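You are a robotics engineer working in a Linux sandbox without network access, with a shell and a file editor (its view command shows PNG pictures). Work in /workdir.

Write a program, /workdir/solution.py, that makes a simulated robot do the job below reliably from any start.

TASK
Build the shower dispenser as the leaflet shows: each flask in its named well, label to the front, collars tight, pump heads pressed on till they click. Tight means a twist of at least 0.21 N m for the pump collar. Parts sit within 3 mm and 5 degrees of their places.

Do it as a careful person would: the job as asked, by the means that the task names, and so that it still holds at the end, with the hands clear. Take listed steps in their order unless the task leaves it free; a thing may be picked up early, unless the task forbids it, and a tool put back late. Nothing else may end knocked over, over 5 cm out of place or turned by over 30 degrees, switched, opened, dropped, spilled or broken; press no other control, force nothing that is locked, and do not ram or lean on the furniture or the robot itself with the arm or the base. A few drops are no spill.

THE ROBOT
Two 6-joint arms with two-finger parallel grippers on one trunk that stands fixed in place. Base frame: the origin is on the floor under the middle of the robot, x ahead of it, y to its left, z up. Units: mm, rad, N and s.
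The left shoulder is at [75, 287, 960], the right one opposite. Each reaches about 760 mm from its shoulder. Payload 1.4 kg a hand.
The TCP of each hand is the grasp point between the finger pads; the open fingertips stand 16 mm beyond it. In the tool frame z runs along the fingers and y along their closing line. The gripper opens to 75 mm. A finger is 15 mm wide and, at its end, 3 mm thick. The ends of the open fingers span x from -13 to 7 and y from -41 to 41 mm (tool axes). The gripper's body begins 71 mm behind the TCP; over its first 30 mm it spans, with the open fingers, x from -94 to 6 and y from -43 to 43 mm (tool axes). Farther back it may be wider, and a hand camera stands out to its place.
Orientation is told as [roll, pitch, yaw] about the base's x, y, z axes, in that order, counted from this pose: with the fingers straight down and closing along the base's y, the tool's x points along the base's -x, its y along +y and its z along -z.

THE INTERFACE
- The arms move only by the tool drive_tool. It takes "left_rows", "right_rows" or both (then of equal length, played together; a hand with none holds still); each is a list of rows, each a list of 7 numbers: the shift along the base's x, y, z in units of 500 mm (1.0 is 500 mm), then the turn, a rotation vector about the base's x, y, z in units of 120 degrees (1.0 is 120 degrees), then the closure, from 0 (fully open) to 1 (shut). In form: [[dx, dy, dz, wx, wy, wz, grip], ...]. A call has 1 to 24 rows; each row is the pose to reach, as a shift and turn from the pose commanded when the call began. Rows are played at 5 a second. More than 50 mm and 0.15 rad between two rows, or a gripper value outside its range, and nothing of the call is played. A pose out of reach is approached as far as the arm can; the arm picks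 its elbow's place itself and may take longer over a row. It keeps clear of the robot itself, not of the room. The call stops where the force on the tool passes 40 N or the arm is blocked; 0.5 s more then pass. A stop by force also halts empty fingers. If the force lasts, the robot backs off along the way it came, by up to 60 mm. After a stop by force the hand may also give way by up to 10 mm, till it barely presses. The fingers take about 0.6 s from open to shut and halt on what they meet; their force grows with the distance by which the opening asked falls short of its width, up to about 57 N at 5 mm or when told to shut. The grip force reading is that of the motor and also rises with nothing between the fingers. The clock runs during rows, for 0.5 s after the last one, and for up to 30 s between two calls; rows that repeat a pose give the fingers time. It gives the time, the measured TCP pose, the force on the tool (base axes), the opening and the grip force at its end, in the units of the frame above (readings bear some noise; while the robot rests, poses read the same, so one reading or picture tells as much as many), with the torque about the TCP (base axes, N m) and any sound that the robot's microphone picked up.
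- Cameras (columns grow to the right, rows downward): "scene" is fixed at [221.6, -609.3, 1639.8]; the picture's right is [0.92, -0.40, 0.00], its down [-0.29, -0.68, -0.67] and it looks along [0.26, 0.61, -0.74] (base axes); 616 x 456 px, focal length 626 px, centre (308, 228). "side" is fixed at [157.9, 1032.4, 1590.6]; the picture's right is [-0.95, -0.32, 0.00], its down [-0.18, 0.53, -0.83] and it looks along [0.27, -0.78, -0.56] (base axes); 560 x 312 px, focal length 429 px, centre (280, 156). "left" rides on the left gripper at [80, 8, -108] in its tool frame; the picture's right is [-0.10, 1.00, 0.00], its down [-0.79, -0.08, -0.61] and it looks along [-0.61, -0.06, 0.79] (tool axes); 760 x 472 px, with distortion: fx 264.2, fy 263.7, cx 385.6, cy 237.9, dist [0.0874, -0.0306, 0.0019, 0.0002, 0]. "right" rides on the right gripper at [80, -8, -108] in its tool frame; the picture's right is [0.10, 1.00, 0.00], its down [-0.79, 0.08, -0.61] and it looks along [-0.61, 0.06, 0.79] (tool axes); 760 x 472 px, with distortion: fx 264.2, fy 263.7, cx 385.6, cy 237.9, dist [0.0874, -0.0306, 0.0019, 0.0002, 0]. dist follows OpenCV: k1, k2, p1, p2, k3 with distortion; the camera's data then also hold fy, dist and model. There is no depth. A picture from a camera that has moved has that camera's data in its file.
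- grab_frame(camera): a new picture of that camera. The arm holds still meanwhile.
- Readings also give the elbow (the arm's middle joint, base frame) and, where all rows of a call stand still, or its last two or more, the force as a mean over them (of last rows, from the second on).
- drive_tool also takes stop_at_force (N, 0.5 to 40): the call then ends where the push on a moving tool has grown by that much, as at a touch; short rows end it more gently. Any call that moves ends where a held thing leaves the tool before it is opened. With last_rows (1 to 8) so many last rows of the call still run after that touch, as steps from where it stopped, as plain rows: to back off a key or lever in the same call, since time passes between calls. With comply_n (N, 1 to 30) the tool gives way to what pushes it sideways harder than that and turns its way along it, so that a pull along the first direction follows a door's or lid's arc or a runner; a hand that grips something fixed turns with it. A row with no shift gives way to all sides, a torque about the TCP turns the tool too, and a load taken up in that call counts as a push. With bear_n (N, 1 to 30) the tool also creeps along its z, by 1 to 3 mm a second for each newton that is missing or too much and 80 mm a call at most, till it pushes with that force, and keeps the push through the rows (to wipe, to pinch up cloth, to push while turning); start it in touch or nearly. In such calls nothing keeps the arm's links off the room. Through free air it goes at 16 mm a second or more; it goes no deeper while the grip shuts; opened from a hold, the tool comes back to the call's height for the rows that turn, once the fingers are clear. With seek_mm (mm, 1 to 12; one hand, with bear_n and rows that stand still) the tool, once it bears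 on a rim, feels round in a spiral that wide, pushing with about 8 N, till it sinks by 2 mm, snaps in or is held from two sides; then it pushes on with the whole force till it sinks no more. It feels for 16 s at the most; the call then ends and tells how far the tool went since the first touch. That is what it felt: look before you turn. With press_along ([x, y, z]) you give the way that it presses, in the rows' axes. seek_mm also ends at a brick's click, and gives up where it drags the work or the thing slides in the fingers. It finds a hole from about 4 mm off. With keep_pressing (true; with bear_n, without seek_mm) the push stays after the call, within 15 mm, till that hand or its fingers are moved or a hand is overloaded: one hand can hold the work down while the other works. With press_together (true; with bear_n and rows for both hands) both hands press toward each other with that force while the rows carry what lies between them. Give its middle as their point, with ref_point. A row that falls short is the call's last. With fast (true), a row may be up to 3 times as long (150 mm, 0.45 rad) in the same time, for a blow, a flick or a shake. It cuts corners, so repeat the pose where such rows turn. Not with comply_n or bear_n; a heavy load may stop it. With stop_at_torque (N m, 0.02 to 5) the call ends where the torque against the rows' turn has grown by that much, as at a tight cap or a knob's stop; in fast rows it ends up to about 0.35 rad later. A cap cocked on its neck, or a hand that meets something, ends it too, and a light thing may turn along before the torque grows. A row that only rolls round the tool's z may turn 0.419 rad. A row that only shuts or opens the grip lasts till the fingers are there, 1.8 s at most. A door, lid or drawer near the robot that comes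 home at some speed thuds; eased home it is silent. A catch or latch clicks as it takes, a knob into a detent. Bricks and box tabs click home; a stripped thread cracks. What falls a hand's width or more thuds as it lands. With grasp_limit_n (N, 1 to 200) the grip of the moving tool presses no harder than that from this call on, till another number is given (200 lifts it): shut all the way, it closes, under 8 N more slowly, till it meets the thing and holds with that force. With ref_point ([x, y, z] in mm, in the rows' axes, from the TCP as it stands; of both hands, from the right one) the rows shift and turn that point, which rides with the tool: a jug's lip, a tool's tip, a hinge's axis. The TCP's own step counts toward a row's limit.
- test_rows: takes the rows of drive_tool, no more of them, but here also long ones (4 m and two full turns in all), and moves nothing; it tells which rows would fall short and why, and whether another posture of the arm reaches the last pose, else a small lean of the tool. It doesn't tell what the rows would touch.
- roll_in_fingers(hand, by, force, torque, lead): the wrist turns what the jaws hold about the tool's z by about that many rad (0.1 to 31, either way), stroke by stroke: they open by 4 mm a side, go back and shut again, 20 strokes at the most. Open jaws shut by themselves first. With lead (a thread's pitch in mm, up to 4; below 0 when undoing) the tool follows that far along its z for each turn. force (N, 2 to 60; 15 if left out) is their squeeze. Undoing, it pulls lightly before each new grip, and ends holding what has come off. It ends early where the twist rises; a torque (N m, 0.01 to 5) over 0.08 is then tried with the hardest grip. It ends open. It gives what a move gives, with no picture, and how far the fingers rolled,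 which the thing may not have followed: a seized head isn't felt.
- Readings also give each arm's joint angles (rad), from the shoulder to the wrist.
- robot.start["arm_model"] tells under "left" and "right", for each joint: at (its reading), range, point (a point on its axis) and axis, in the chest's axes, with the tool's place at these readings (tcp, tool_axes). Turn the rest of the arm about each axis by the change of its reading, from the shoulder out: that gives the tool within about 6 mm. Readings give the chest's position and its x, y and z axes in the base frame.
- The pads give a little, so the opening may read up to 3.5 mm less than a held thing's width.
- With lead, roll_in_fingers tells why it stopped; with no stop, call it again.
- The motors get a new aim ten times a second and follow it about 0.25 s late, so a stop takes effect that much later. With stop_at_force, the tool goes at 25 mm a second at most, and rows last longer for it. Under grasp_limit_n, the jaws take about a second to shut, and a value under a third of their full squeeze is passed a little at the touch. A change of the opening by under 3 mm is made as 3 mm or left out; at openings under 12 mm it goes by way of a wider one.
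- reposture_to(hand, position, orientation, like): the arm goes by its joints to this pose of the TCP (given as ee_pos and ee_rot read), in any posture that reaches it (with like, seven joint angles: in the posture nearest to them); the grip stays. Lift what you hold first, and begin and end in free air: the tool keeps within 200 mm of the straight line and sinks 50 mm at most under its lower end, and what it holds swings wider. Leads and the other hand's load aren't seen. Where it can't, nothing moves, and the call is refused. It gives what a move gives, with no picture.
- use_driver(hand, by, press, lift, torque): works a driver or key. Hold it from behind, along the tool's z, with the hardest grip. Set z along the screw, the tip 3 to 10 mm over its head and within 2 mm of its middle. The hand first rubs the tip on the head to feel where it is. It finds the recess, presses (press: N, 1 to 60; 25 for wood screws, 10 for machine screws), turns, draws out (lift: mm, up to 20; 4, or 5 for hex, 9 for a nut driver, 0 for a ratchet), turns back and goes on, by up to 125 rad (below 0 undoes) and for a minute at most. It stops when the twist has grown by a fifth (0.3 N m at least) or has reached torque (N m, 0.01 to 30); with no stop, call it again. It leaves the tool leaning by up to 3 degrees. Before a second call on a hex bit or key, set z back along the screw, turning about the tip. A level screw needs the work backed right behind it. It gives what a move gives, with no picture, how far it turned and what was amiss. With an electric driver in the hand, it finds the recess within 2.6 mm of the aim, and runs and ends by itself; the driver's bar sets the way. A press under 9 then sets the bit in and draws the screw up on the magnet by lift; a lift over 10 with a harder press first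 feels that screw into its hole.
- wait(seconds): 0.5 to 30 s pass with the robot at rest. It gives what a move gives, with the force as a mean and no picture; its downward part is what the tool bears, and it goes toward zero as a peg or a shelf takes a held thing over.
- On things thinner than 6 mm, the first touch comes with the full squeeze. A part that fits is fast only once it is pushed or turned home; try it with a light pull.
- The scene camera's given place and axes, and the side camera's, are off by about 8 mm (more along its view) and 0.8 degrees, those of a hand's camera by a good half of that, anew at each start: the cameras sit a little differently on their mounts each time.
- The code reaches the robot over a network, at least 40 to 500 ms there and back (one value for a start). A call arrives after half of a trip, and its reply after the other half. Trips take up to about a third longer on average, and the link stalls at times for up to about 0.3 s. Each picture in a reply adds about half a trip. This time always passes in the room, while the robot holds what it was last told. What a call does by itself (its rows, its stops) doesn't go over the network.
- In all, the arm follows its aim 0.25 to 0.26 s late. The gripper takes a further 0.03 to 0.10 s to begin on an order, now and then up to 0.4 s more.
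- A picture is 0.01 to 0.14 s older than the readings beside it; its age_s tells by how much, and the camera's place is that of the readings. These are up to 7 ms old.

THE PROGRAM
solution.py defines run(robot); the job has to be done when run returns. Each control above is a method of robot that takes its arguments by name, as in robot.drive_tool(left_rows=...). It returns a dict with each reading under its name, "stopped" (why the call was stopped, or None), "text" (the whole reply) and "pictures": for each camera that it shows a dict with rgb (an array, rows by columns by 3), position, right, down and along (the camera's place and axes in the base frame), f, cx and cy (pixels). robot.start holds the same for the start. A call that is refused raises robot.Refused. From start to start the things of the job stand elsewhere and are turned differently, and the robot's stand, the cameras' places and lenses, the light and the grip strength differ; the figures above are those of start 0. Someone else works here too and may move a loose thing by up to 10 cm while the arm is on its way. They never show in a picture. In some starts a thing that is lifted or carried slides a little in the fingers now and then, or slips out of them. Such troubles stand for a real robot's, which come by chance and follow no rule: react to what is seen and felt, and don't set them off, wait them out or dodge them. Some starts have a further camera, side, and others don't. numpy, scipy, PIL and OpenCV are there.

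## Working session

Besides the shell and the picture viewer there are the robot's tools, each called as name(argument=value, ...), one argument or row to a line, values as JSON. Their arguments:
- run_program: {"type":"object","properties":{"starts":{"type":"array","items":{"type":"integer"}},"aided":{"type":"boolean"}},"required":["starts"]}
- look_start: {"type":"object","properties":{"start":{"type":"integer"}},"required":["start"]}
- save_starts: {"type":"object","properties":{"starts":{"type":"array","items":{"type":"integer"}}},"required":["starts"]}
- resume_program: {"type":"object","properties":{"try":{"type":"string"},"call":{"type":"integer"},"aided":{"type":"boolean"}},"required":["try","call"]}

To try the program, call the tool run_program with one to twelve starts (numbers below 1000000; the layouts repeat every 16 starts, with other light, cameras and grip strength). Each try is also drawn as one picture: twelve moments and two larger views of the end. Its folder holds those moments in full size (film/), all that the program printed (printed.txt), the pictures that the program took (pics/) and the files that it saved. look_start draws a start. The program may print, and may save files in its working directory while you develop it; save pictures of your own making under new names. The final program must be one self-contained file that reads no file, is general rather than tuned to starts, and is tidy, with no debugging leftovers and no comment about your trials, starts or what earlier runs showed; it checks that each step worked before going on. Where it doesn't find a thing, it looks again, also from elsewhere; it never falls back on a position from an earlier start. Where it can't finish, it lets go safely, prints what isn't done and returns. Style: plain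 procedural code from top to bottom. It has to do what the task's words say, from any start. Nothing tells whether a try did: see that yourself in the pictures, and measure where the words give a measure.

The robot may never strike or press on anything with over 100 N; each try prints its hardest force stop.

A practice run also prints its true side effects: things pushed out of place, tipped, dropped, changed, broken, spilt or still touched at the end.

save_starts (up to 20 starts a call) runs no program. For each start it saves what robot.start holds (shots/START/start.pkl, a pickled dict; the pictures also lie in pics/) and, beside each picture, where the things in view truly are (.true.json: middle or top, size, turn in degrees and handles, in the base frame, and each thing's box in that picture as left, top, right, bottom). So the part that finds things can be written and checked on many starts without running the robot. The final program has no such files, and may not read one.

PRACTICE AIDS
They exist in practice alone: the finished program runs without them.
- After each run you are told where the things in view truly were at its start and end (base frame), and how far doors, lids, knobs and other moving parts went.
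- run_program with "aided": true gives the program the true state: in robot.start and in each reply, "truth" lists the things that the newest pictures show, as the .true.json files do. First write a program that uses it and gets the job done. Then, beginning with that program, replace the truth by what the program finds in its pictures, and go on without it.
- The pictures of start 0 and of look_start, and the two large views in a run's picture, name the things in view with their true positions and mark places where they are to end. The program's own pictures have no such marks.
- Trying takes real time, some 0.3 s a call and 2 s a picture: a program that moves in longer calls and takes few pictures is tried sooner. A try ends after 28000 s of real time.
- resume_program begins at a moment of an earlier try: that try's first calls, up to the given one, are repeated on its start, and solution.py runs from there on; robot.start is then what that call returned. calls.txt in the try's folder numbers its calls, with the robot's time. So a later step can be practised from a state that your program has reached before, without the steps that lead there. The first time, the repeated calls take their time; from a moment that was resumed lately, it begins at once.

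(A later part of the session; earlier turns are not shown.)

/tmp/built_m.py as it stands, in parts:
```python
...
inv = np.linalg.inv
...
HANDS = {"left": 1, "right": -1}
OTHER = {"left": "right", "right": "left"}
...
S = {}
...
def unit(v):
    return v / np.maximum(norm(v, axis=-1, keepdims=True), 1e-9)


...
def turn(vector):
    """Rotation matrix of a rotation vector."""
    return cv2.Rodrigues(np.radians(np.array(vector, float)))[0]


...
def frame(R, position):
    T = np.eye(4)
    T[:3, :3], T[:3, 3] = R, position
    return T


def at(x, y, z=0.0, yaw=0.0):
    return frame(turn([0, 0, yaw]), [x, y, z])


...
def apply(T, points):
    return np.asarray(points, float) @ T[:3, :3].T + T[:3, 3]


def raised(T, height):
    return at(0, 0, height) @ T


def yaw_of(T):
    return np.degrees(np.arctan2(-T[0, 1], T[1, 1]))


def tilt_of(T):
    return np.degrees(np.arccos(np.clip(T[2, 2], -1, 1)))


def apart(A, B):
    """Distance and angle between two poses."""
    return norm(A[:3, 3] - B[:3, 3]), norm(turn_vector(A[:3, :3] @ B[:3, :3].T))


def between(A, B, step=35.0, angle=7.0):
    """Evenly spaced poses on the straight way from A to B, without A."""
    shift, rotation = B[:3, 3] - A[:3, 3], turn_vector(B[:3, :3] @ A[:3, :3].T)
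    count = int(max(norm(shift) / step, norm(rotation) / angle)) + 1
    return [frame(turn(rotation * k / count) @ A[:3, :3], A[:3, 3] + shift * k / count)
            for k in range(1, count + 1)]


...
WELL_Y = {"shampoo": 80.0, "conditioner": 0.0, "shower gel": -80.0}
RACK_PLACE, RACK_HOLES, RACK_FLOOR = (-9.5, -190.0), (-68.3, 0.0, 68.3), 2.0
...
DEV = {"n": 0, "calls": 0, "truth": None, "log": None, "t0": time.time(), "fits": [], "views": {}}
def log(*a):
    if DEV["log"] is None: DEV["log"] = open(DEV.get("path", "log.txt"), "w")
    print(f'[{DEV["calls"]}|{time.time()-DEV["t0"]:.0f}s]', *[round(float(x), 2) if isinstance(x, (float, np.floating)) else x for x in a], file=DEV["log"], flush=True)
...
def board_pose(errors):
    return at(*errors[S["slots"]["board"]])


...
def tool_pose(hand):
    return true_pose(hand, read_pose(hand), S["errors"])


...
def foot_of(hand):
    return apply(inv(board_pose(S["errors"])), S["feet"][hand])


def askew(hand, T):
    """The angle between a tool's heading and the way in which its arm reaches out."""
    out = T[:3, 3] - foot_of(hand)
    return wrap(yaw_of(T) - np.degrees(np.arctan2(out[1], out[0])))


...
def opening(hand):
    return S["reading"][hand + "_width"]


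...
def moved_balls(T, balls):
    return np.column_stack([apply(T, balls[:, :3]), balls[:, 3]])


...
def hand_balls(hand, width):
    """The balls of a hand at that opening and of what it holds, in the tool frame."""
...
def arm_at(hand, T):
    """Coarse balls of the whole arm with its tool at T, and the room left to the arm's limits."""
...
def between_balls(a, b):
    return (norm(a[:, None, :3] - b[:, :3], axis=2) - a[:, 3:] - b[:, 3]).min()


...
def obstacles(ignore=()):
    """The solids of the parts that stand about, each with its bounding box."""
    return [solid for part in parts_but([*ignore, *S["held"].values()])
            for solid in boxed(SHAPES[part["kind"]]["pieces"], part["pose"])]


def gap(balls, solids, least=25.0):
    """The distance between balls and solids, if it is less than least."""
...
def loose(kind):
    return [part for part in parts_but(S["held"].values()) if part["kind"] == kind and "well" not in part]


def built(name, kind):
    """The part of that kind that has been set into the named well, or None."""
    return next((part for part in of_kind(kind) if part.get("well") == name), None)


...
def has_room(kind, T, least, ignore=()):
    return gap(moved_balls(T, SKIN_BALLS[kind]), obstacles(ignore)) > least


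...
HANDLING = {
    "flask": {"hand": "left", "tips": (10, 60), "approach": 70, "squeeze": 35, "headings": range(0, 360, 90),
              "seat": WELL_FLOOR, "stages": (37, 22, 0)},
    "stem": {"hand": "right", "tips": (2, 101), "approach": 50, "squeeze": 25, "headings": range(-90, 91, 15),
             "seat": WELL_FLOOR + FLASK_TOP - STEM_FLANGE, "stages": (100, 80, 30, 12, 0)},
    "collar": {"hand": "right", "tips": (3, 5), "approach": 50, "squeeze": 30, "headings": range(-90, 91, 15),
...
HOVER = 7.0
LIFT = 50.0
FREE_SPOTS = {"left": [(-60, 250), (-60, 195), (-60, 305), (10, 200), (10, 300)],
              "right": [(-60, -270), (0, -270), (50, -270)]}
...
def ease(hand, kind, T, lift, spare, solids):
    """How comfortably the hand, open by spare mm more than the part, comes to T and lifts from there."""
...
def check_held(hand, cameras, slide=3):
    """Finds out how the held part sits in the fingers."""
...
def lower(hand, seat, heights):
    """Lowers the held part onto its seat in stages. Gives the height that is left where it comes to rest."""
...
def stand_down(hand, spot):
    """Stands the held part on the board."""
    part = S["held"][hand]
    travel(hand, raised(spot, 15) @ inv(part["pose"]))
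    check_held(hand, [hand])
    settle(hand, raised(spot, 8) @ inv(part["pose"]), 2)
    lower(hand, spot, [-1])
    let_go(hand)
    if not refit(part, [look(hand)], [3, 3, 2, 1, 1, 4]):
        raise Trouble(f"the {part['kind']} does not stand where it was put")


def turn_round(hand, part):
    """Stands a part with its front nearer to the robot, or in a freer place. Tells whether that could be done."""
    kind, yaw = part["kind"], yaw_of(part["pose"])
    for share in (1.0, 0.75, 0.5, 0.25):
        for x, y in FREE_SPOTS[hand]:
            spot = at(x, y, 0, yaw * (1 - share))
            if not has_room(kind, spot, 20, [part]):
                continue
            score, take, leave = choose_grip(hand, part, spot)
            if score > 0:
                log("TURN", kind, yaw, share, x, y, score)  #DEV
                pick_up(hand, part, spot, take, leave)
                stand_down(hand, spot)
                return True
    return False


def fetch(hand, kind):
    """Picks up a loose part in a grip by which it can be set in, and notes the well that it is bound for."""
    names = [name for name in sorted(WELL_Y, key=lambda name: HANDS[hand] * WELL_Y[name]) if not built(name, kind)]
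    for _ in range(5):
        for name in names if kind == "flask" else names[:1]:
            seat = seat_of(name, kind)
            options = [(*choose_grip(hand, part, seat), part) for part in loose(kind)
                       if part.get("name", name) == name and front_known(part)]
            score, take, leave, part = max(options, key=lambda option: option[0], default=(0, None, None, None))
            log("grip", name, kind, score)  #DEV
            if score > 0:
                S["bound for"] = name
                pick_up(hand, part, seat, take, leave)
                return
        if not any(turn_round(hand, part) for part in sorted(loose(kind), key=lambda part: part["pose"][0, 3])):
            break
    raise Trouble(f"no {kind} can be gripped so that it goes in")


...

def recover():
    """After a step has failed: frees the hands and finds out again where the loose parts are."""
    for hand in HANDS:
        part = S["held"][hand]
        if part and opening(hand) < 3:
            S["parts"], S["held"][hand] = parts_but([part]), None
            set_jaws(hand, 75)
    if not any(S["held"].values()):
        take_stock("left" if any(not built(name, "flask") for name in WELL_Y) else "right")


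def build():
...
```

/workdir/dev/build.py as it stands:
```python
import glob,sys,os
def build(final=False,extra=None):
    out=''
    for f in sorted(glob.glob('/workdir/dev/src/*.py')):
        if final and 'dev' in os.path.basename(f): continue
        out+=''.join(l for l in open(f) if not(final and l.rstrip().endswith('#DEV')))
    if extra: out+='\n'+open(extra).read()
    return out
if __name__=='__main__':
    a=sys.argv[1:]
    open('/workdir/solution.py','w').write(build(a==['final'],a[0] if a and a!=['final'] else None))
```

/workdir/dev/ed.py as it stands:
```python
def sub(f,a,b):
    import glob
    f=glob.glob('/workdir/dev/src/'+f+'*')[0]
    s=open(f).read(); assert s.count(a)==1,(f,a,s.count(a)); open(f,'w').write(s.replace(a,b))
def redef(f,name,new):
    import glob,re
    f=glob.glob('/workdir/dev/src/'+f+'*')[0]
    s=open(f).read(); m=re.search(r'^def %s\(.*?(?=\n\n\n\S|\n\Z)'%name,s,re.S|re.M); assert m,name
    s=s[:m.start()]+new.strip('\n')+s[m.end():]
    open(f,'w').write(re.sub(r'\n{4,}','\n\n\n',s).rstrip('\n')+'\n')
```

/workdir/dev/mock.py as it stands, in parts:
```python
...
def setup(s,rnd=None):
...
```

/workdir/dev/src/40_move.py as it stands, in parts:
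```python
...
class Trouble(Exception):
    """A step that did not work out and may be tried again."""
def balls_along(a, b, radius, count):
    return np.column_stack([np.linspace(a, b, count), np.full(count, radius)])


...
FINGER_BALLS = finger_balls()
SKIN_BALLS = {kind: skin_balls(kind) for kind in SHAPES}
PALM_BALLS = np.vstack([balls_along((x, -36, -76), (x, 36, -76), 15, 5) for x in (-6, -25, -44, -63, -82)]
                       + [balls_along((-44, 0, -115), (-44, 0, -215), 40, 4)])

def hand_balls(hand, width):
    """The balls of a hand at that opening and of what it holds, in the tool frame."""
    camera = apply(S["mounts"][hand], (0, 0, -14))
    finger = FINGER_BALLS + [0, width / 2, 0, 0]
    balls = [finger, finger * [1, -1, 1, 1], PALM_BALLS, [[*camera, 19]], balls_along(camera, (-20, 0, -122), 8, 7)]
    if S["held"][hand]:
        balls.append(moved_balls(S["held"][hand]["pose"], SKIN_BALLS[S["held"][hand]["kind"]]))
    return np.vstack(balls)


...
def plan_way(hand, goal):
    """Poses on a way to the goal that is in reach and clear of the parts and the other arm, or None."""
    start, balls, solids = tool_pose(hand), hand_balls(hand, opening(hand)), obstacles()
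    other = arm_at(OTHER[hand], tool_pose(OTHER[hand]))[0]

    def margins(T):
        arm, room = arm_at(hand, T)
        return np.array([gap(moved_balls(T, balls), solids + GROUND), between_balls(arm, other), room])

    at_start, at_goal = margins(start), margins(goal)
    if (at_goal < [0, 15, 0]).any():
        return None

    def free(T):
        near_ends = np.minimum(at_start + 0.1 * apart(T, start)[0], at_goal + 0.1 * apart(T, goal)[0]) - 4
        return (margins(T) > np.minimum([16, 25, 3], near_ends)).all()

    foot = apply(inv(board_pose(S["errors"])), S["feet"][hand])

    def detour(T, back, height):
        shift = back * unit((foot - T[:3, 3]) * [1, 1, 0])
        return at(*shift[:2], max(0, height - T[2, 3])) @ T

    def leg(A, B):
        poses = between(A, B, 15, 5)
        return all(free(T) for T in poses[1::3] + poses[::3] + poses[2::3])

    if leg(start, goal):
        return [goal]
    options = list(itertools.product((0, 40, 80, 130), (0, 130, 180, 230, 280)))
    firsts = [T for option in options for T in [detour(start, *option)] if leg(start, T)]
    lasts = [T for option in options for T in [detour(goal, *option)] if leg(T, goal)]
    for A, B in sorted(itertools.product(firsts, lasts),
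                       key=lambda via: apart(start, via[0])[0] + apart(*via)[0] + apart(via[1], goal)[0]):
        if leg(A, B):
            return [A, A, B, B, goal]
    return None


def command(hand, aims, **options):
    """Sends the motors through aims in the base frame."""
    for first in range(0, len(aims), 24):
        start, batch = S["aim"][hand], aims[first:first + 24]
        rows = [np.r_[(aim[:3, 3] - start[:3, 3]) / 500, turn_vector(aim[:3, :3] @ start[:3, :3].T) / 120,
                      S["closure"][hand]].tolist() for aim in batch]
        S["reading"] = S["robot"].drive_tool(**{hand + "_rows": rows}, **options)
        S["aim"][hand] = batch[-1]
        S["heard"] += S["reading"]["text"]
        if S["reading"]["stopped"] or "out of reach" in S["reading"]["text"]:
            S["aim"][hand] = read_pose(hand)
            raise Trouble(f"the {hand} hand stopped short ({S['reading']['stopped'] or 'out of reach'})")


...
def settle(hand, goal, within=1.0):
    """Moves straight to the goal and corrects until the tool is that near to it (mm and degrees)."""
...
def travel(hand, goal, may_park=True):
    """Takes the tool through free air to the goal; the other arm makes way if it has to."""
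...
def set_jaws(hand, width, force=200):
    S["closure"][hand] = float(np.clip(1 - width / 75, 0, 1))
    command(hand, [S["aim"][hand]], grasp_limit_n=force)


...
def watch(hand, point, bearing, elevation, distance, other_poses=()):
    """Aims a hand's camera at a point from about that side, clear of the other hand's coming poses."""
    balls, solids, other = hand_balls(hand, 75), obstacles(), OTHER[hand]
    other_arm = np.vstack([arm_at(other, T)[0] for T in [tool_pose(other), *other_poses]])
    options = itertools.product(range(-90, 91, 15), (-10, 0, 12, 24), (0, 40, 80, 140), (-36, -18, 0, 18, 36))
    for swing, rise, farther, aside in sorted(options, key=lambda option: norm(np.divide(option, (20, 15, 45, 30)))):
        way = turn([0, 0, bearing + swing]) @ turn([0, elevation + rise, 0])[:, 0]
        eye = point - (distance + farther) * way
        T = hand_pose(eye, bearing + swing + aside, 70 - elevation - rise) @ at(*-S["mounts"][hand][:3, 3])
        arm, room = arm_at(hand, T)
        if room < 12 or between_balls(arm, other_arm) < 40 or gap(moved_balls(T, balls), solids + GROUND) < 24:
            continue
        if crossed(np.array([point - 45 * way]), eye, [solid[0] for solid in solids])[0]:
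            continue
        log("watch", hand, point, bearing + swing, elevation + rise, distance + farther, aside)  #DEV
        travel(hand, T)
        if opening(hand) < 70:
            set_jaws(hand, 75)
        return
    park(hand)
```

```bash
cd /workdir/dev; cat > t16.py <<'E'
from mock import *
import mock
for s in map(int,sys.argv[1:]):
    DEV['log']=open(f'/tmp/mock{s}.txt','w')
    robot=setup(s%16,np.random.default_rng(s) if s>15 else None)
    pw=plan_way; last=[]
    def spy(hand,goal):
        r=pw(hand,goal)
        if r is None: last.append((hand,goal))
        return r
    mock.plan_way=spy
    try: build()
    except Trouble as e:
        print(s,e,[(p['kind'],*p['pose'][:3,3].round().tolist(),round(yaw_of(p['pose']))) for k in HANDLING if k!='stem' for p in loose(k)], 'held',[p and p['kind'] for p in S['held'].values()])
        if last:
          hand,goal=last[-1]
          for T in (tool_pose(hand),goal): print('  ',T[:3,3].round(),round(yaw_of(T)),round(180-tilt_of(T)),'w',opening(hand),'gap',gap(moved_balls(T,hand_balls(hand,opening(hand))),obstacles()),'room',arm_at(hand,T)[1],'other',between_balls(arm_at(hand,T)[0],arm_at(OTHER[hand],tool_pose(OTHER[hand]))[0]))
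E
python3 t16.py 17 43
```

```text
17 no free way for the left hand [('flask', 47.0, 258.0, 0.0, -23), ('collar', -77.0, -256.0, 0.0, 0), ('collar', -9.0, -255.0, 0.0, 0), ('collar', 39.0, -255.0, 0.0, 77), ('head', -62.0, -321.0, 0.0, 0), ('head', 6.0, -320.0, 0.0, 0), ('head', 74.0, -320.0, 0.0, 0)] held ['flask', None]
   [-63. 328. 127.] 92 20 w 48.0 gap 25.0 room 48.66887178967016 other 510.6152484216558
   [-40.  69. 129.] -90 20 w 48.0 gap -22.338222435991227 room 23.995898649359958 other 383.260371320584
43 no free way for the left hand [('collar', -76.0, -255.0, 0.0, 0), ('collar', -8.0, -255.0, 0.0, 0), ('collar', 50.0, -240.0, 0.0, -37), ('head', -60.0, -320.0, 0.0, 0), ('head', -1.0, -340.0, 0.0, -67), ('head', 75.0, -320.0, 0.0, 0)] held ['flask', None]
   [-80. 204. 127.] 91 25 w 48.0 gap 25.0 room 62.80422327261328 other 438.34068495850784
   [-40.  70. 129.] -90 25 w 48.0 gap 12.000000000000014 room 29.428841203412787 other 394.8753314798753
```

```bash
cd /workdir/dev; python3 - <<'E'
from ed import *
s=open('src/40_move.py').read()
a=s.index('    foot = apply(inv(board_pose(S["errors"])), S["feet"][hand])\n\n    def detour'); b=s.index('def command')
s=s[:a]+'''    def detour(T, back, height):
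        shift = back * unit((foot_of(hand) - T[:3, 3]) * [1, 1, 0])
        return at(*shift[:2], max(0, height - T[2, 3])) @ T

    def leg(A, B):
        # A wide turn has to pass through the middle of the wrist's range.
        roll, ends = askew(hand, B) - askew(hand, A), [A, B]
        if abs(roll) > 120:
            ends.insert(1, frame(turn([0, 0, roll / 2]) @ A[:3, :3], (A[:3, 3] + B[:3, 3]) / 2))
        poses = [T for pair in zip(ends, ends[1:]) for T in between(*pair, 15, 5)]
        return ends[1:] if all(free(T) for T in poses[1::3] + poses[::3] + poses[2::3]) else None

    if leg(start, goal):
        return leg(start, goal)
    options = list(itertools.product((0, 40, 80, 130), (0, 130, 180, 230, 280)))
    firsts = [T for option in options for T in [detour(start, *option)] if leg(start, T)]
    lasts = [T for option in options for T in [detour(goal, *option)] if leg(T, goal)]
    for A, B in sorted(itertools.product(firsts, lasts),
                       key=lambda via: apart(start, via[0])[0] + apart(*via)[0] + apart(via[1], goal)[0]):
        if leg(A, B):
            return [A, A, *leg(A, B), B, goal]
    return None


'''+s[b:]
open('src/40_move.py','w').write(s)
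sub('60','''    names = [name for name in sorted(WELL_Y, key=lambda name: HANDS[hand] * WELL_Y[name]) if not built(name, kind)]
''','''    names = [name for name in sorted(WELL_Y, key=lambda name: HANDS[hand] * WELL_Y[name]) if not built(name, kind)]
    S["bound for"] = None
''')
sub('60','''def turn_round(hand''','''def put_away(hand):
    """Stands the held part in a free place, or a stem in the rack."""
    part = S["held"][hand]
    kind, solids = part["kind"], obstacles()
    if kind == "stem":
        places = [S["rack"]["pose"] @ at(x, 0, RACK_FLOOR) for x in RACK_HOLES]
    else:
        places = [at(x, y) for x, y in FREE_SPOTS[hand]]
    spots = [T @ at(0, 0, 0, yaw) for T in places for yaw in range(0, 360, 30)]
    spots = [T for T in spots if has_room(kind, T, 10, [S["rack"]])]
    if not spots:
        raise Trouble(f"there is no room to put the {kind} down")
    stand_down(hand, max(spots, key=lambda T: ease(hand, kind, T @ inv(part["pose"]), LIFT, 12, solids)))


def turn_round(hand''')
sub('60','''    travel(hand, raised(spot, 15) @ inv(part["pose"]))
    check_held(hand, [hand])
    settle(hand, raised(spot, 8) @ inv(part["pose"]), 2)
    lower(hand, spot, [-1])''','''    travel(hand, raised(spot, LIFT) @ inv(part["pose"]))
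    check_held(hand, [hand])
    settle(hand, raised(spot, LIFT - HOVER) @ inv(part["pose"]), 1.5)
    lower(hand, spot, [8, -1])''')
redef('40','hand_balls','''
def hand_balls(hand, width):
    """The balls of a hand at that opening, in the tool frame."""
    camera = apply(S["mounts"][hand], (0, 0, -14))
    finger = FINGER_BALLS + [0, width / 2, 0, 0]
    return np.vstack([finger, finger * [1, -1, 1, 1], PALM_BALLS, [[*camera, 19]],
                      balls_along(camera, (-20, 0, -122), 8, 7)])
''')
sub('40','''    other = arm_at(OTHER[hand], tool_pose(OTHER[hand]))[0]
''','''    other, part = arm_at(OTHER[hand], tool_pose(OTHER[hand]))[0], S["held"][hand]
    if part:
        balls = np.vstack([balls, moved_balls(part["pose"], SKIN_BALLS[part["kind"]])])
''')
sub('90','''def recover():''','''def recover(failures):''')
sub('90','''            set_jaws(hand, 75)
''','''            set_jaws(hand, 75)
        elif part and (S["bound for"] is None or failures > 1 and part["kind"] != "stem"):
            put_away(hand)
''')
sub('90','''                recover()''','''                recover(failures)''')
E
export OMP_NUM_THREADS=1 OPENBLAS_NUM_THREADS=1; python3 mock.py 17 43; python3 build.py
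```

```text
17 ok 14 calls 328 pics 90 sim 681 cpu 15 turns 1 troubles 0
43 ok 14 calls 311 pics 85 sim 656 cpu 15 turns 0 troubles 0
```

run_program(
  starts=[13,4,10,14],
  aided=true,
)

```text
start 13: the program ran to its end; ended at 417 s after 341 calls; force stops 0; side effects: none; picture: runs/011_start13/film.png
truly, at the start (base frame, mm): shampoo flask middle [489.0, 176.0, 811.0], turned 96.0 degrees; pump stem middle [443.0, -192.0, 818.0], turned -96.0 degrees; conditioner flask middle [596.0, 239.0, 811.0], turned -96.0 degrees; pump stem middle [510.0, -199.0, 818.0], turned -96.0 degrees; shower gel flask middle [507.0, 304.0, 811.0], turned -96.0 degrees; pump stem middle [578.0, -206.0, 818.0], turned -96.0 degrees; pump collar middle [451.0, -272.0, 763.0], turned 105.0 degrees; pump head middle [433.0, -322.0, 766.0], turned -96.0 degrees; pump collar middle [504.0, -264.0, 763.0], turned -96.0 degrees; pump head middle [500.0, -329.0, 766.0], turned -96.0 degrees; pump collar middle [571.0, -271.0, 763.0], turned -96.0 degrees; pump head middle [571.0, -346.0, 766.0], turned -160.0 degrees; dispenser holder middle [498.0, -7.0, 772.0], turned -96.0 degrees; dispenser kit board middle [540.0, -11.0, 766.0], turned -96.0 degrees
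truly, at the end (base frame, mm): shampoo flask middle [508.0, 72.0, 819.0], turned -95.0 degrees; pump stem middle [491.0, -87.0, 847.0], turned -82.0 degrees; conditioner flask middle [501.0, -6.0, 819.0], turned -96.0 degrees; pump stem middle [501.0, -6.0, 847.0], turned -73.0 degrees; shower gel flask middle [491.0, -87.0, 819.0], turned -96.0 degrees; pump stem middle [508.0, 73.0, 847.0], turned -64.0 degrees; pump collar middle [491.0, -87.0, 882.0], turned 81.0 degrees; pump head middle [433.0, -322.0, 766.0], turned -96.0 degrees; pump collar middle [508.0, 72.0, 882.0], turned -66.0 degrees; pump head middle [500.0, -329.0, 766.0], turned -96.0 degrees; pump collar middle [501.0, -6.0, 882.0], turned -66.0 degrees; pump head middle [571.0, -346.0, 766.0], turned -160.0 degrees; dispenser holder middle [498.0, -7.0, 772.0], turned -96.0 degrees; dispenser kit board middle [540.0, -11.0, 766.0], turned -96.0 degrees
Stopped, as a collar is nowhere to be seen. Not done: fit the shower gel collar; tighten the shampoo collar; tighten the conditioner collar; tighten the shower gel collar; fit the shampoo head; fit the conditioner head; fit the shower gel head.

start 4: the program ran to its end; ended at 364 s after 265 calls; force stops 0; side effects: dispenser collar0 on the floor; picture: runs/011_start4/film.png
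truly, at the start (base frame, mm): shampoo flask middle [477.0, 276.0, 811.0], turned -88.0 degrees; pump stem middle [474.0, -114.0, 818.0], turned -88.0 degrees; conditioner flask middle [570.0, 333.0, 811.0], turned -88.0 degrees; pump stem middle [542.0, -112.0, 818.0], turned -88.0 degrees; shower gel flask middle [474.0, 386.0, 811.0], turned -88.0 degrees; pump stem middle [610.0, -111.0, 818.0], turned -88.0 degrees; pump collar middle [476.0, -179.0, 763.0], turned -88.0 degrees; pump head middle [492.0, -270.0, 766.0], turned 16.0 degrees; pump collar middle [544.0, -177.0, 763.0], turned -88.0 degrees; pump head middle [549.0, -242.0, 766.0], turned -88.0 degrees; pump collar middle [612.0, -176.0, 763.0], turned -88.0 degrees; pump head middle [646.0, -238.0, 766.0], turned 167.0 degrees; dispenser holder middle [505.0, 77.0, 772.0], turned -88.0 degrees; dispenser kit board middle [547.0, 78.0, 766.0], turned -88.0 degrees
truly, at the end (base frame, mm): shampoo flask middle [506.0, 158.0, 819.0], turned -88.0 degrees; pump stem middle [506.0, 158.0, 847.0], turned -61.0 degrees; conditioner flask middle [506.0, 77.0, 819.0], turned -88.0 degrees; pump stem middle [510.0, -3.0, 847.0], turned -73.0 degrees; shower gel flask middle [510.0, -3.0, 819.0], turned -88.0 degrees; pump stem middle [506.0, 77.0, 847.0], turned -56.0 degrees; pump head middle [492.0, -270.0, 766.0], turned 16.0 degrees; pump collar middle [506.0, 158.0, 882.0], turned -74.0 degrees; pump head middle [549.0, -242.0, 766.0], turned -88.0 degrees; pump collar middle [506.0, 77.0, 882.0], turned -59.0 degrees; pump head middle [646.0, -238.0, 766.0], turned 167.0 degrees; dispenser holder middle [505.0, 77.0, 772.0], turned -88.0 degrees; dispenser kit board middle [547.0, 78.0, 766.0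], turned -88.0 degrees
Stopped, as a collar is nowhere to be seen. Not done: fit the shower gel collar; tighten the shampoo collar; tighten the conditioner collar; tighten the shower gel collar; fit the shampoo head; fit the conditioner head; fit the shower gel head.

start 10: the program ran to its end; ended at 1040 s after 694 calls; force stops 0; side effects: none; picture: runs/011_start10/film.png
truly, at the start (base frame, mm): shampoo flask middle [472.0, 254.0, 811.0], turned -88.0 degrees; pump stem middle [474.0, -136.0, 818.0], turned -88.0 degrees; conditioner flask middle [565.0, 312.0, 811.0], turned -88.0 degrees; pump stem middle [542.0, -134.0, 818.0], turned -88.0 degrees; shower gel flask middle [474.0, 380.0, 811.0], turned 67.0 degrees; pump stem middle [610.0, -131.0, 818.0], turned -88.0 degrees; pump collar middle [476.0, -201.0, 763.0], turned -88.0 degrees; pump head middle [482.0, -266.0, 766.0], turned -88.0 degrees; pump collar middle [533.0, -190.0, 763.0], turned -68.0 degrees; pump head middle [550.0, -264.0, 766.0], turned -88.0 degrees; pump collar middle [629.0, -199.0, 763.0], turned -95.0 degrees; pump head middle [618.0, -261.0, 766.0], turned -88.0 degrees; dispenser holder middle [503.0, 55.0, 772.0], turned -88.0 degrees; dispenser kit board middle [545.0, 56.0, 766.0], turned -88.0 degrees
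truly, at the end (base frame, mm): shampoo flask middle [501.0, 136.0, 819.0], turned -88.0 degrees; pump stem middle [501.0, 135.0, 847.0], turned -50.0 degrees; conditioner flask middle [505.0, 56.0, 819.0], turned -87.0 degrees; pump stem middle [508.0, -24.0, 847.0], turned -61.0 degrees; shower gel flask middle [508.0, -24.0, 819.0], turned -88.0 degrees; pump stem middle [505.0, 56.0, 847.0], turned -73.0 degrees; pump collar middle [501.0, 136.0, 873.0], turned -65.0 degrees; pump head middle [496.0, -24.0, 911.0], turned -89.0 degrees; pump collar middle [508.0, -24.0, 873.0], turned -126.0 degrees; pump head middle [489.0, 134.0, 912.0], turned -81.0 degrees; pump collar middle [505.0, 56.0, 873.0], turned -87.0 degrees; pump head middle [493.0, 55.0, 911.0], turned -86.0 degrees; dispenser holder middle [503.0, 55.0, 772.0], turned -88.0 degrees; dispenser kit board middle [544.0, 56.0, 766.0], turned -88.0 degrees

start 14: the program ran to its end; ended at 1533 s after 1083 calls; force stops 0; side effects: none; picture: runs/011_start14/film.png
truly, at the start (base frame, mm): shampoo flask middle [496.0, 231.0, 811.0], turned 168.0 degrees; pump stem middle [456.0, -151.0, 818.0], turned -97.0 degrees; conditioner flask middle [633.0, 263.0, 811.0], turned 138.0 degrees; pump stem middle [523.0, -159.0, 818.0], turned -97.0 degrees; shower gel flask middle [521.0, 351.0, 811.0], turned -166.0 degrees; pump stem middle [591.0, -167.0, 818.0], turned -97.0 degrees; pump collar middle [466.0, -228.0, 763.0], turned 95.0 degrees; pump head middle [444.0, -280.0, 766.0], turned -97.0 degrees; pump collar middle [516.0, -223.0, 763.0], turned -97.0 degrees; pump head middle [511.0, -288.0, 766.0], turned -97.0 degrees; pump collar middle [583.0, -231.0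, 763.0], turned -97.0 degrees; pump head middle [579.0, -296.0, 766.0], turned -97.0 degrees; dispenser holder middle [514.0, 34.0, 772.0], turned -97.0 degrees; dispenser kit board middle [556.0, 29.0, 766.0], turned -97.0 degrees
truly, at the end (base frame, mm): shampoo flask middle [526.0, 114.0, 819.0], turned -96.0 degrees; pump stem middle [525.0, 113.0, 847.0], turned -80.0 degrees; conditioner flask middle [517.0, 35.0, 819.0], turned -97.0 degrees; pump stem middle [508.0, -44.0, 847.0], turned -103.0 degrees; shower gel flask middle [507.0, -45.0, 819.0], turned -97.0 degrees; pump stem middle [517.0, 35.0, 847.0], turned -66.0 degrees; pump collar middle [517.0, 35.0, 873.0], turned 93.0 degrees; pump head middle [514.0, 115.0, 911.0], turned -96.0 degrees; pump collar middle [507.0, -45.0, 873.0], turned -167.0 degrees; pump head middle [505.0, 36.0, 911.0], turned -95.0 degrees; pump collar middle [526.0, 114.0, 873.0], turned -136.0 degrees; pump head middle [496.0, -43.0, 911.0], turned -97.0 degrees; dispenser holder middle [514.0, 34.0, 772.0], turned -97.0 degrees
```

```bash
cd /workdir/dev; ls ../runs | tail -5; for s in 13 4 10 14; do echo "== $s"; tail -1 ../runs/011_start$s/log.txt; grep -E "TROUBLE|TURN|TEXT|\['" ../runs/011_start$s/log.txt | ./lg | cut -c1-260 | head -24; done
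```

```text
010_start9
011_start10
011_start13
011_start14
011_start4
== 13
[341|863s] CHECKPOINT end call 341
[59] TURN flask -169.5 1.0 -60 250 35.87
[80] TURN flask 0.16 1.0 -60 250 41.94
[306] TROUBLE the shower gel collar does not sit right
[323] TROUBLE a collar is nowhere to be seen
[339] TROUBLE a collar is nowhere to be seen
== 4
[265|645s] CHECKPOINT end call 265
[164] r 15 at [-136.3 -18.9 187.8] az 29.2 ln 55.4 lag [-90.6 -98.1 -4.3 -0.3] F [0.7,0.2,0.3] Tz -0.05 w 7.9 0 stopped in row 10 (right hand): the held thing left the tool; the commanded pose is now the measured one ['heard: thud,thud','stopped in row 10 (rig
[164] TROUBLE the right hand stopped short (stopped in row 10 (right hand): the held thing left the tool; the commanded pose is now the measured one)
[167] TROUBLE the collar slipped out of the fingers
[198] TROUBLE the collar is no longer at its place
[230] TROUBLE the collar is no longer at its place
[247] TROUBLE a collar is nowhere to be seen
[263] TROUBLE a collar is nowhere to be seen
== 10
[694|2281s] CHECKPOINT end call 694
[57] TURN flask 154.55 1.0 -60 250 37.29
[75] TURN flask -0.15 1.0 -60 250 41.92
[82] TROUBLE the flask is not between the fingers
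[296] TROUBLE the collar does not go in
[373] l 19 at [-24.1 77.4 135.4] az -10.7 ln 17.6 lag [19.1 2.6 2.3 74.3] F [0.5,0.1,0.7] Tz -0.01 w 0 40 stopped in row 8 (left hand): the held thing left the tool; the commanded pose is now the measured one ['stopped in row 8 (left hand): the held thing left
[379] l 19 at [-35.6 80.8 133.6] az 20 ln 14.5 lag [8.2 6.1 0.3 105.] F [-1.0,0.1,-0.6] Tz 0 w 32.0 23 stopped in row 5 (left hand): the torque grew by the amount asked; the commanded pose is now the measured one ['stopped in row 5 (left hand): the torque grew
[385] l 19 at [-26.9 77.4 135.8] az -15.2 ln 17.0 lag [16. 2.3 3.5 69.8] F [-0.9,1.5,-0.2] Tz -0.07 w 0 41 stopped in row 9 (left hand): the held thing left the tool; the commanded pose is now the measured one ['stopped in row 9 (left hand): the held thing lef
[448] l 18 at [-35.4 -1.4 134.7] az -35.4 ln 19.8 lag [7.6 -0.6 1.1 54.6] F [1.8,-1.4,-0.3] Tz -0.11 w 32.5 26 stopped in row 12 (left hand): the torque grew by the amount asked; the commanded pose is now the measured one ['stopped in row 12 (left hand): the t
[454] l 18 at [-23.8 -9. 137.4] az -29.8 ln 23.3 lag [18.6 -8. 5.3 60.2] F [-1.1,0,-0.5] Tz -0.01 w 0 40 stopped in row 9 (left hand): the held thing left the tool; the commanded pose is now the measured one ['stopped in row 9 (left hand): the held thing left 
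[528] r 16 at [-39.8 -76. 134.4] az 41.3 ln 25.5 lag [2. 6.3 2.5 66.3] F [-1.2,-0.8,2.3] Tz -0.04 w 33.2 26 stopped in row 8 (right hand): the torque grew by the amount asked; the commanded pose is now the measured one ['stopped in row 8 (right hand): the torq
[533] r 16 at [-39.2 -76. 134.4] az 58.0 ln 25.6 lag [2.7 6.6 2.7 83.1] F [1.4,1.5,0.1] Tz 0 w 32.0 26 stopped in row 5 (right hand): the torque grew by the amount asked; the commanded pose is now the measured one ['stopped in row 5 (right hand): the torque gr
[538] r 16 at [-39.4 -76.9 134.2] az 72.6 ln 24.8 lag [2.8 6.3 2.2 97.6] F [-3.7,-1.7,0.4] Tz -0.02 w 33.2 26 stopped in row 3 (right hand): the torque grew by the amount asked; the commanded pose is now the measured one ['stopped in row 3 (right hand): the to
[543] r 16 at [-39.3 -76.1 136.2] az 72.5 ln 25.2 lag [3. 7.1 4.3 97.5] F [-3.9,-1.5,-0.8] Tz -0.06 w 33.1 26 stopped in row 3 (right hand): the torque grew by the amount asked; the commanded pose is now the measured one ['stopped in row 3 (right hand): the to
[548] r 16 at [-39.4 -77.2 135.6] az 72.7 ln 25.2 lag [2.5 5.9 3.5 97.7] F [-3.0,-1.9,0.5] Tz -0.12 w 33.2 25 stopped in row 3 (right hand): the torque grew by the amount asked; the commanded pose is now the measured one ['stopped in row 3 (right hand): the to
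[554] r 16 at [-39.4 -77. 133.] az 73.6 ln 24.8 lag [2.7 6.2 1.2 98.6] F [-4.0,-2.2,-0.4] Tz -0.08 w 33.2 24 stopped in row 3 (right hand): the torque grew by the amount asked; the commanded pose is now the measured one ['stopped in row 3 (right hand): the tor
[585] r 7 at [-48.2 74. 161.3] az 33.7 ln 47.9 lag [45.4 44.4 58.3 -0.6] F [0.1,-0.6,19.2] Tz 0.02 w 26.6 53 ['heard: snap']
[588] r 5 at [-38.3 80.9 171.2] az 33.2 ln 52.2 lag [85.3 82.2 99.5 -1.2] F [-4.1,-2.6,7.5] Tz -0.02 w 26.6 53 stopped in row 1 (right hand): the arm was blocked; the commanded pose is now the measured one ['stops so far: 1','stopped in row 1 (right hand): the
[588] TROUBLE the right hand stopped short (stopped in row 1 (right hand): the arm was blocked; the commanded pose is now the measured one)
[589] l 1 at [-44. 235.4 248.1] az -25.4 ln 54.9 lag [-2. 0.7 -2.9 0.1] F [1.5,-0.2,-0.1] Tz -0.01 w 75.0 0 ['stops so far: 1']
[590] r 1 at [-47.1 74.6 182.5] az 33.7 ln 47.2 lag [-3.2 -3.9 -13.3 0] F [-1.3,-0.9,-2.4] Tz -0.01 w 26.6 53 ['stops so far: 1']
[593] r 1 at [-47.1 75. 191.] az 35.4 ln 47.8 lag [-5.8 -7.1 -18.2 0] F [1.0,0.9,-1.4] Tz -0.05 w 26.6 53 ['stops so far: 1']
[596] r 1 at [-47.6 75.6 194.1] az 39.8 ln 48.0 lag [-8.6 -9.6 -20.1 -0.2] F [0.3,-0.3,-0.7] Tz -0.05 w 26.6 54 ['stops so far: 1']
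[599] r 1 at [-46.7 76.6 187.9] az 41.5 ln 49.4 lag [-10.3 -10.9 -21.3 -0.1] F [2.1,3.4,0.2] Tz -0.05 w 26.6 53 ['stops so far: 1']
[600] r 1 at [-46.6 77.7 189.2] az 41.5 ln 49.6 lag [-12.7 -11.2 -21. 0.1] F [-2.3,-1.9,-1.3] Tz -0.03 w 26.6 53 ['stops so far: 1']
== 14
[1083|3212s] CHECKPOINT end call 1083
[8] TURN flask 176.26 1.0 -60 195 36.22
[31] TURN flask -160.06 1.0 -60 305 36.7
[76] TURN flask -0.79 1.0 -60 250 41.8
[121] TURN flask 144.69 1.0 -60 195 24.14
[139] TURN flask 0.98 1.0 -60 250 41.75
[254] TROUBLE the collar is no longer at its place
[313] TROUBLE the collar is no longer at its place
[413] l 18 at [-25.2 80.3 135.5] az 2.5 ln 17.3 lag [17.2 5. 3.2 77.4] F [-3.1,1.9,-1.0] Tz -0.03 w 0 15 stopped in row 7 (left hand): the held thing left the tool; the commanded pose is now the measured one ['stopped in row 7 (left hand): the held thing left 
[419] l 19 at [-28.7 82.8 136.3] az 16.0 ln 16.3 lag [14.2 8.3 3.6 90.9] F [1.9,1.3,1.2] Tz -0.03 w 5.3 0 stopped in row 6 (left hand): the held thing left the tool; the commanded pose is now the measured one ['stopped in row 6 (left hand): the held thing left
[425] l 19 at [-35.8 83.8 134.1] az 40.4 ln 14.7 lag [6.4 10.5 0.9 115.3] F [-2.4,1.3,0.6] Tz 0.01 w 32.7 22 stopped in row 4 (left hand): the torque grew by the amount asked; the commanded pose is now the measured one ['stopped in row 4 (left hand): the torqu
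[435] l 18 at [-25.9 84.2 135.5] az 22.2 ln 17.2 lag [16.9 9.1 3.7 97.1] F [0.2,1.0,-0.7] Tz -0.01 w 0 33 stopped in row 4 (left hand): the held thing left the tool; the commanded pose is now the measured one ['stopped in row 4 (left hand): the held thing left
[442] l 19 at [-26.1 81.1 135.3] az 10.7 ln 17.0 lag [15.8 5.6 3. 85.7] F [-4.0,2.0,-2.3] Tz -0.05 w 5.1 0 stopped in row 7 (left hand): the held thing left the tool; the commanded pose is now the measured one ['stopped in row 7 (left hand): the held thing lef
[447] l 18 at [-33.8 82.8 134.8] az 31.7 ln 15.0 lag [8. 8.9 2.1 106.6] F [-3.4,1.2,0] Tz 0.02 w 32.4 22 stopped in row 3 (left hand): the torque grew by the amount asked; the commanded pose is now the measured one ['stopped in row 3 (left hand): the torque gr
[453] l 19 at [-27.5 82.6 134.6] az 12.0 ln 16.5 lag [14.7 7.3 3. 86.9] F [-1.5,1.4,-1.6] Tz 0.01 w 3.9 1 stopped in row 6 (left hand): the held thing left the tool; the commanded pose is now the measured one ['stopped in row 6 (left hand): the held thing left
[459] l 18 at [-25.4 83.6 135.1] az 13.2 ln 17.0 lag [17.3 8.3 2.7 88.1] F [-0.1,0,0.3] Tz 0.04 w 0 0 stopped in row 5 (left hand): the held thing left the tool; the commanded pose is now the measured one ['stopped in row 5 (left hand): the held thing left the
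[465] l 18 at [-26.7 82.7 136.1] az 14.1 ln 16.9 lag [15.3 7.1 4.4 89.] F [-3.4,1.9,-0.9] Tz 0.03 w 6.9 0 stopped in row 5 (left hand): the held thing left the tool; the commanded pose is now the measured one ['stopped in row 5 (left hand): the held thing left
[471] l 19 at [-24.8 83.3 135.5] az 13.1 ln 17.0 lag [17. 7.8 3.4 88.] F [-0.6,0,0] Tz 0.01 w 0.7 0 stopped in row 6 (left hand): the held thing left the tool; the commanded pose is now the measured one ['stopped in row 6 (left hand): the held thing left the t
[478] l 18 at [-24.8 83.2 134.3] az 14.2 ln 17.3 lag [17.6 7.9 2.2 89.1] F [-1.0,0.6,-0.6] Tz 0 w 0 13 stopped in row 5 (left hand): the held thing left the tool; the commanded pose is now the measured one ['stopped in row 5 (left hand): the held thing left th
[484] l 19 at [-33.9 84.2 135.9] az 34.0 ln 15.5 lag [7.9 9.9 3.4 108.9] F [4.0,-1.4,1.5] Tz 0 w 31.7 23 stopped in row 4 (left hand): the torque grew by the amount asked; the commanded pose is now the measured one ['stopped in row 4 (left hand): the torque gr
[489] l 18 at [-27.4 81.7 134.6] az 12.0 ln 16.4 lag [13.9 6.1 2.8 86.9] F [1.3,0.7,1.1] Tz 0.03 w 12.7 1 stopped in row 6 (left hand): the held thing left the tool; the commanded pose is now the measured one ['stopped in row 6 (left hand): the held thing left
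[495] l 18 at [-25.1 83.3 135.5] az 13.8 ln 17.3 lag [16.7 7.5 3.1 88.7] F [0.5,0.9,0.7] Tz 0.01 w 0 0 stopped in row 5 (left hand): the held thing left the tool; the commanded pose is now the measured one ['stopped in row 5 (left hand): the held thing left th
[501] l 19 at [-31.8 83.2 135.5] az 30.7 ln 15.8 lag [10 8.8 2.8 105.6] F [-2.4,1.4,0.1] Tz -0.01 w 29.7 20 stopped in row 4 (left hand): the torque grew by the amount asked; the commanded pose is now the measured one ['stopped in row 4 (left hand): the torque
[507] l 18 at [-26. 82.9 135.6] az 15.4 ln 16.9 lag [15.9 7.3 3.5 90.3] F [5.2,-2.2,1.2] Tz 0.01 w 0 43 stopped in row 5 (left hand): the held thing left the tool; the commanded pose is now the measured one ['stopped in row 5 (left hand): the held thing left t
[513] l 19 at [-34. 85. 135.] az 34.3 ln 15.2 lag [8.3 10.7 2.1 109.2] F [4.4,-1.3,3.3] Tz -0.04 w 31.7 22 stopped in row 4 (left hand): the torque grew by the amount asked; the commanded pose is now the measured one ['stopped in row 4 (left hand): the torque 
```

```bash
cd /workdir/dev
cat > lg <<'E'
#!/bin/bash
sed -E "s/ +/ /g; s/\[ /[/g; s/ \]/]/g; s/, /,/g; s/\.0([] ,)])/\1/g; s/([0-9])\.([] ,])/\1\2/g; s/\|[0-9]+s\]/]/; s/,?'stopped in row[^']*'//; s/'stops so far: [0-9]+',?//; s/ \[\]//; s/; the commanded pose is now the measured one//g; s/ \((left|right) hand\)//g; s/the torque grew by the amount asked/TORQUE/; s/the held thing left the tool/LEFT-TOOL/; s/stopped in row /@/; s/np.float64//g; s/ az / /; s/ ln / /; s/ at / /"
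E
cat > seg <<'E'
#!/bin/bash
# seg RUN_START from to [grep -v pattern]
awk -F'[][|]' -v a=$2 -v b=$3 '$2>=a && $2<=b' /workdir/runs/$1/log.txt | grep -vE "${4:- cal | ink }" | /workdir/dev/lg
E
chmod +x seg; ./seg 011_start4 152 168; echo; ./seg 011_start13 296 306
```

```text
[152] r 5 [-68.1 -97.5 187.8] 30.4 39.9 lag [0.6 0.3 -0.7 0.1] F [2.6,2,0.1] Tz -0.01 w 24.8 0 
[154] fit#27 stem [44,45] dx [-0.2 0.2 -0.6 -0.4 -0.5 -0] -> [-37.8 -79.2 31 -0.8 0.2 0.1] 0.55
[154] SITS stem [2.13 0.38 -0 -0.18 -0.83 0.08] [([-39.8,-79.7,95],15,0)]
[154] CHECKPOINT fit the shampoo collar call 154
[154] grip shampoo collar 35.94
[154] TAKE collar right 15 55
[155] r 7 [-123.7 -267.5 49.4] 14.8 54.8 lag [0.5 0.2 -0.1 -0.1] F [-0.5,0,1.2] Tz -0.04 w 24.8 0 
[156] r 1 [-124.6 -266.9 49.1] 14.8 54.8 lag [-0.4 0.7 -0.4 -0.1] F [-0.3,0.2,-0.1] Tz 0.03 w 50.8 0 
[157] fit#28 collar [46] dx [-1.5 -0.3 -0 -0 0 0] -> [-79.6 -255.8 -0 -0 0 7.1] 0.45
[158] r 4 [-92 -259.8 25.4] 15.2 55.2 lag [-0.8 -0.1 0.2 0.1] F [-0.8,-0.7,0.8] Tz -0.02 w 50.8 0 
[159] fit#29 collar [47] dx [-0.6 -0.1 0 -0 0 -0] -> [-80.2 -256 0 0 0 7.1] 0.39
[160] r 1 [-85.2 -258.1 20.2] 14.8 55.1 lag [-0.2 -0.6 0.2 -0.1] F [-0.7,0.8,-0.7] Tz -0.05 w 50.8 0 
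[161] r 1 [-85.4 -258.2 19.7] 14.9 55.1 lag [-0.4 -0.7 -0.3 -0] F [-0.3,-0.2,0] Tz -0.02 w 33.3 29 
[162] r 7 [-86.4 -258.3 68.6] 14.9 54.8 lag [-1 -0.2 -1.2 0] F [0.3,0.2,-0.6] Tz -0.01 w 33.3 29 
[162] watch left [-40.41 79.86 163] -65.48 25 260 36
[163] l 7 [-27.1 222.6 252.3] -29.9 44.9 lag [-0.1 0.1 -0.5 -0.1] F [-2.5,-0.7,-1.2] Tz 0.02 w 74.9 0 
[164] r 15 [-136.3 -18.9 187.8] 29.2 55.4 lag [-90.6 -98.1 -4.3 -0.3] F [0.7,0.2,0.3] Tz -0.05 w 7.9 0 @10: LEFT-TOOL ['heard: thud,thud']
[164] TROUBLE the right hand stopped short (@10: LEFT-TOOL)
[164] CHECKPOINT fit the shampoo collar call 164
[164] watch left [-40.41 79.86 163] -65.48 25 260 36
[165] r 4 [-45.3 76.4 190.5] 29.5 55.3 lag [-0.4 -0 0.8 -0.1] F [-3.1,-3,-0.7] Tz -0.04 w 0 45 
[167] TROUBLE the collar slipped out of the fingers
[167] CHECKPOINT fit the shampoo collar call 167
[168] r 1 [-46.5 77 188.8] 29.5 55.1 lag [-1.3 -0.3 -0.6 -0.2] F [-0.2,0.8,0.2] Tz 0 w 74.9 0 
[168] watch right [-10 -275 30] 10 42 300 0

[296] r 4 [-35.5 -77.9 164.4] 30 18.1 lag [-1.5 -1.2 0.1 0.1] F [-0.3,0.1,-0.7] Tz 0.02 w 33.1 26 
[297] r 3 [-35.7 -76.7 153.3] 30.1 18.2 lag [-1.1 -0.6 1.4 0.3] F [0.4,-0.1,0.2] Tz -0.01 w 33.1 26 
[298] r 3 [-34.9 -76.8 145.5] 29.7 19 lag [0.1 -0 6.1 0.1] F [0,-0.3,8.6] Tz 0.01 w 33.1 26 
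[299] r 1 [-35.3 -76.9 146.6] 29.7 19.7 lag [2.2 1.2 3.8 0] F [2.1,0.1,5.6] Tz 0.01 w 33.1 27 
[301] fit#55 collar [86,87] dx [-2.3 -0.9 0.5 -4.6 8.4 0.1] -> [-41.5 -80.5 125 7.3 3.7 -0] 0.41
[301] LEFT 6 [([-38.8,-80.5,135],-175,10)]
[302] r 1 [-34.7 -76.3 147.1] 29.7 19.9 lag [0 0.3 0.5 0] F [-3.3,-1.7,-0.1] Tz -0.01 w 33.1 27 
[303] r 1 [-35.6 -77.2 145.9] 29.6 19.8 lag [-1 -0.5 -0.8 -0.1] F [1.5,0.6,0.3] Tz -0.01 w 44.9 0 
[304] r 5 [-51.3 -85.8 192.4] 29.8 19.9 lag [-1.2 0.3 -0.5 0.1] F [3.5,1.9,1.9] Tz 0.05 w 44.9 0 
[306] fit#56 collar [88,89] dx [0.5 1.3 -6.4 -0.2 -0.6 -0] -> [-41.8 -79.3 118.9 6.5 3.8 -0] 0.21
[306] TROUBLE the shower gel collar does not sit right
[306] CHECKPOINT fit the shower gel collar call 306
[306] watch right [-10 -275 30] 10 42 300 0
```

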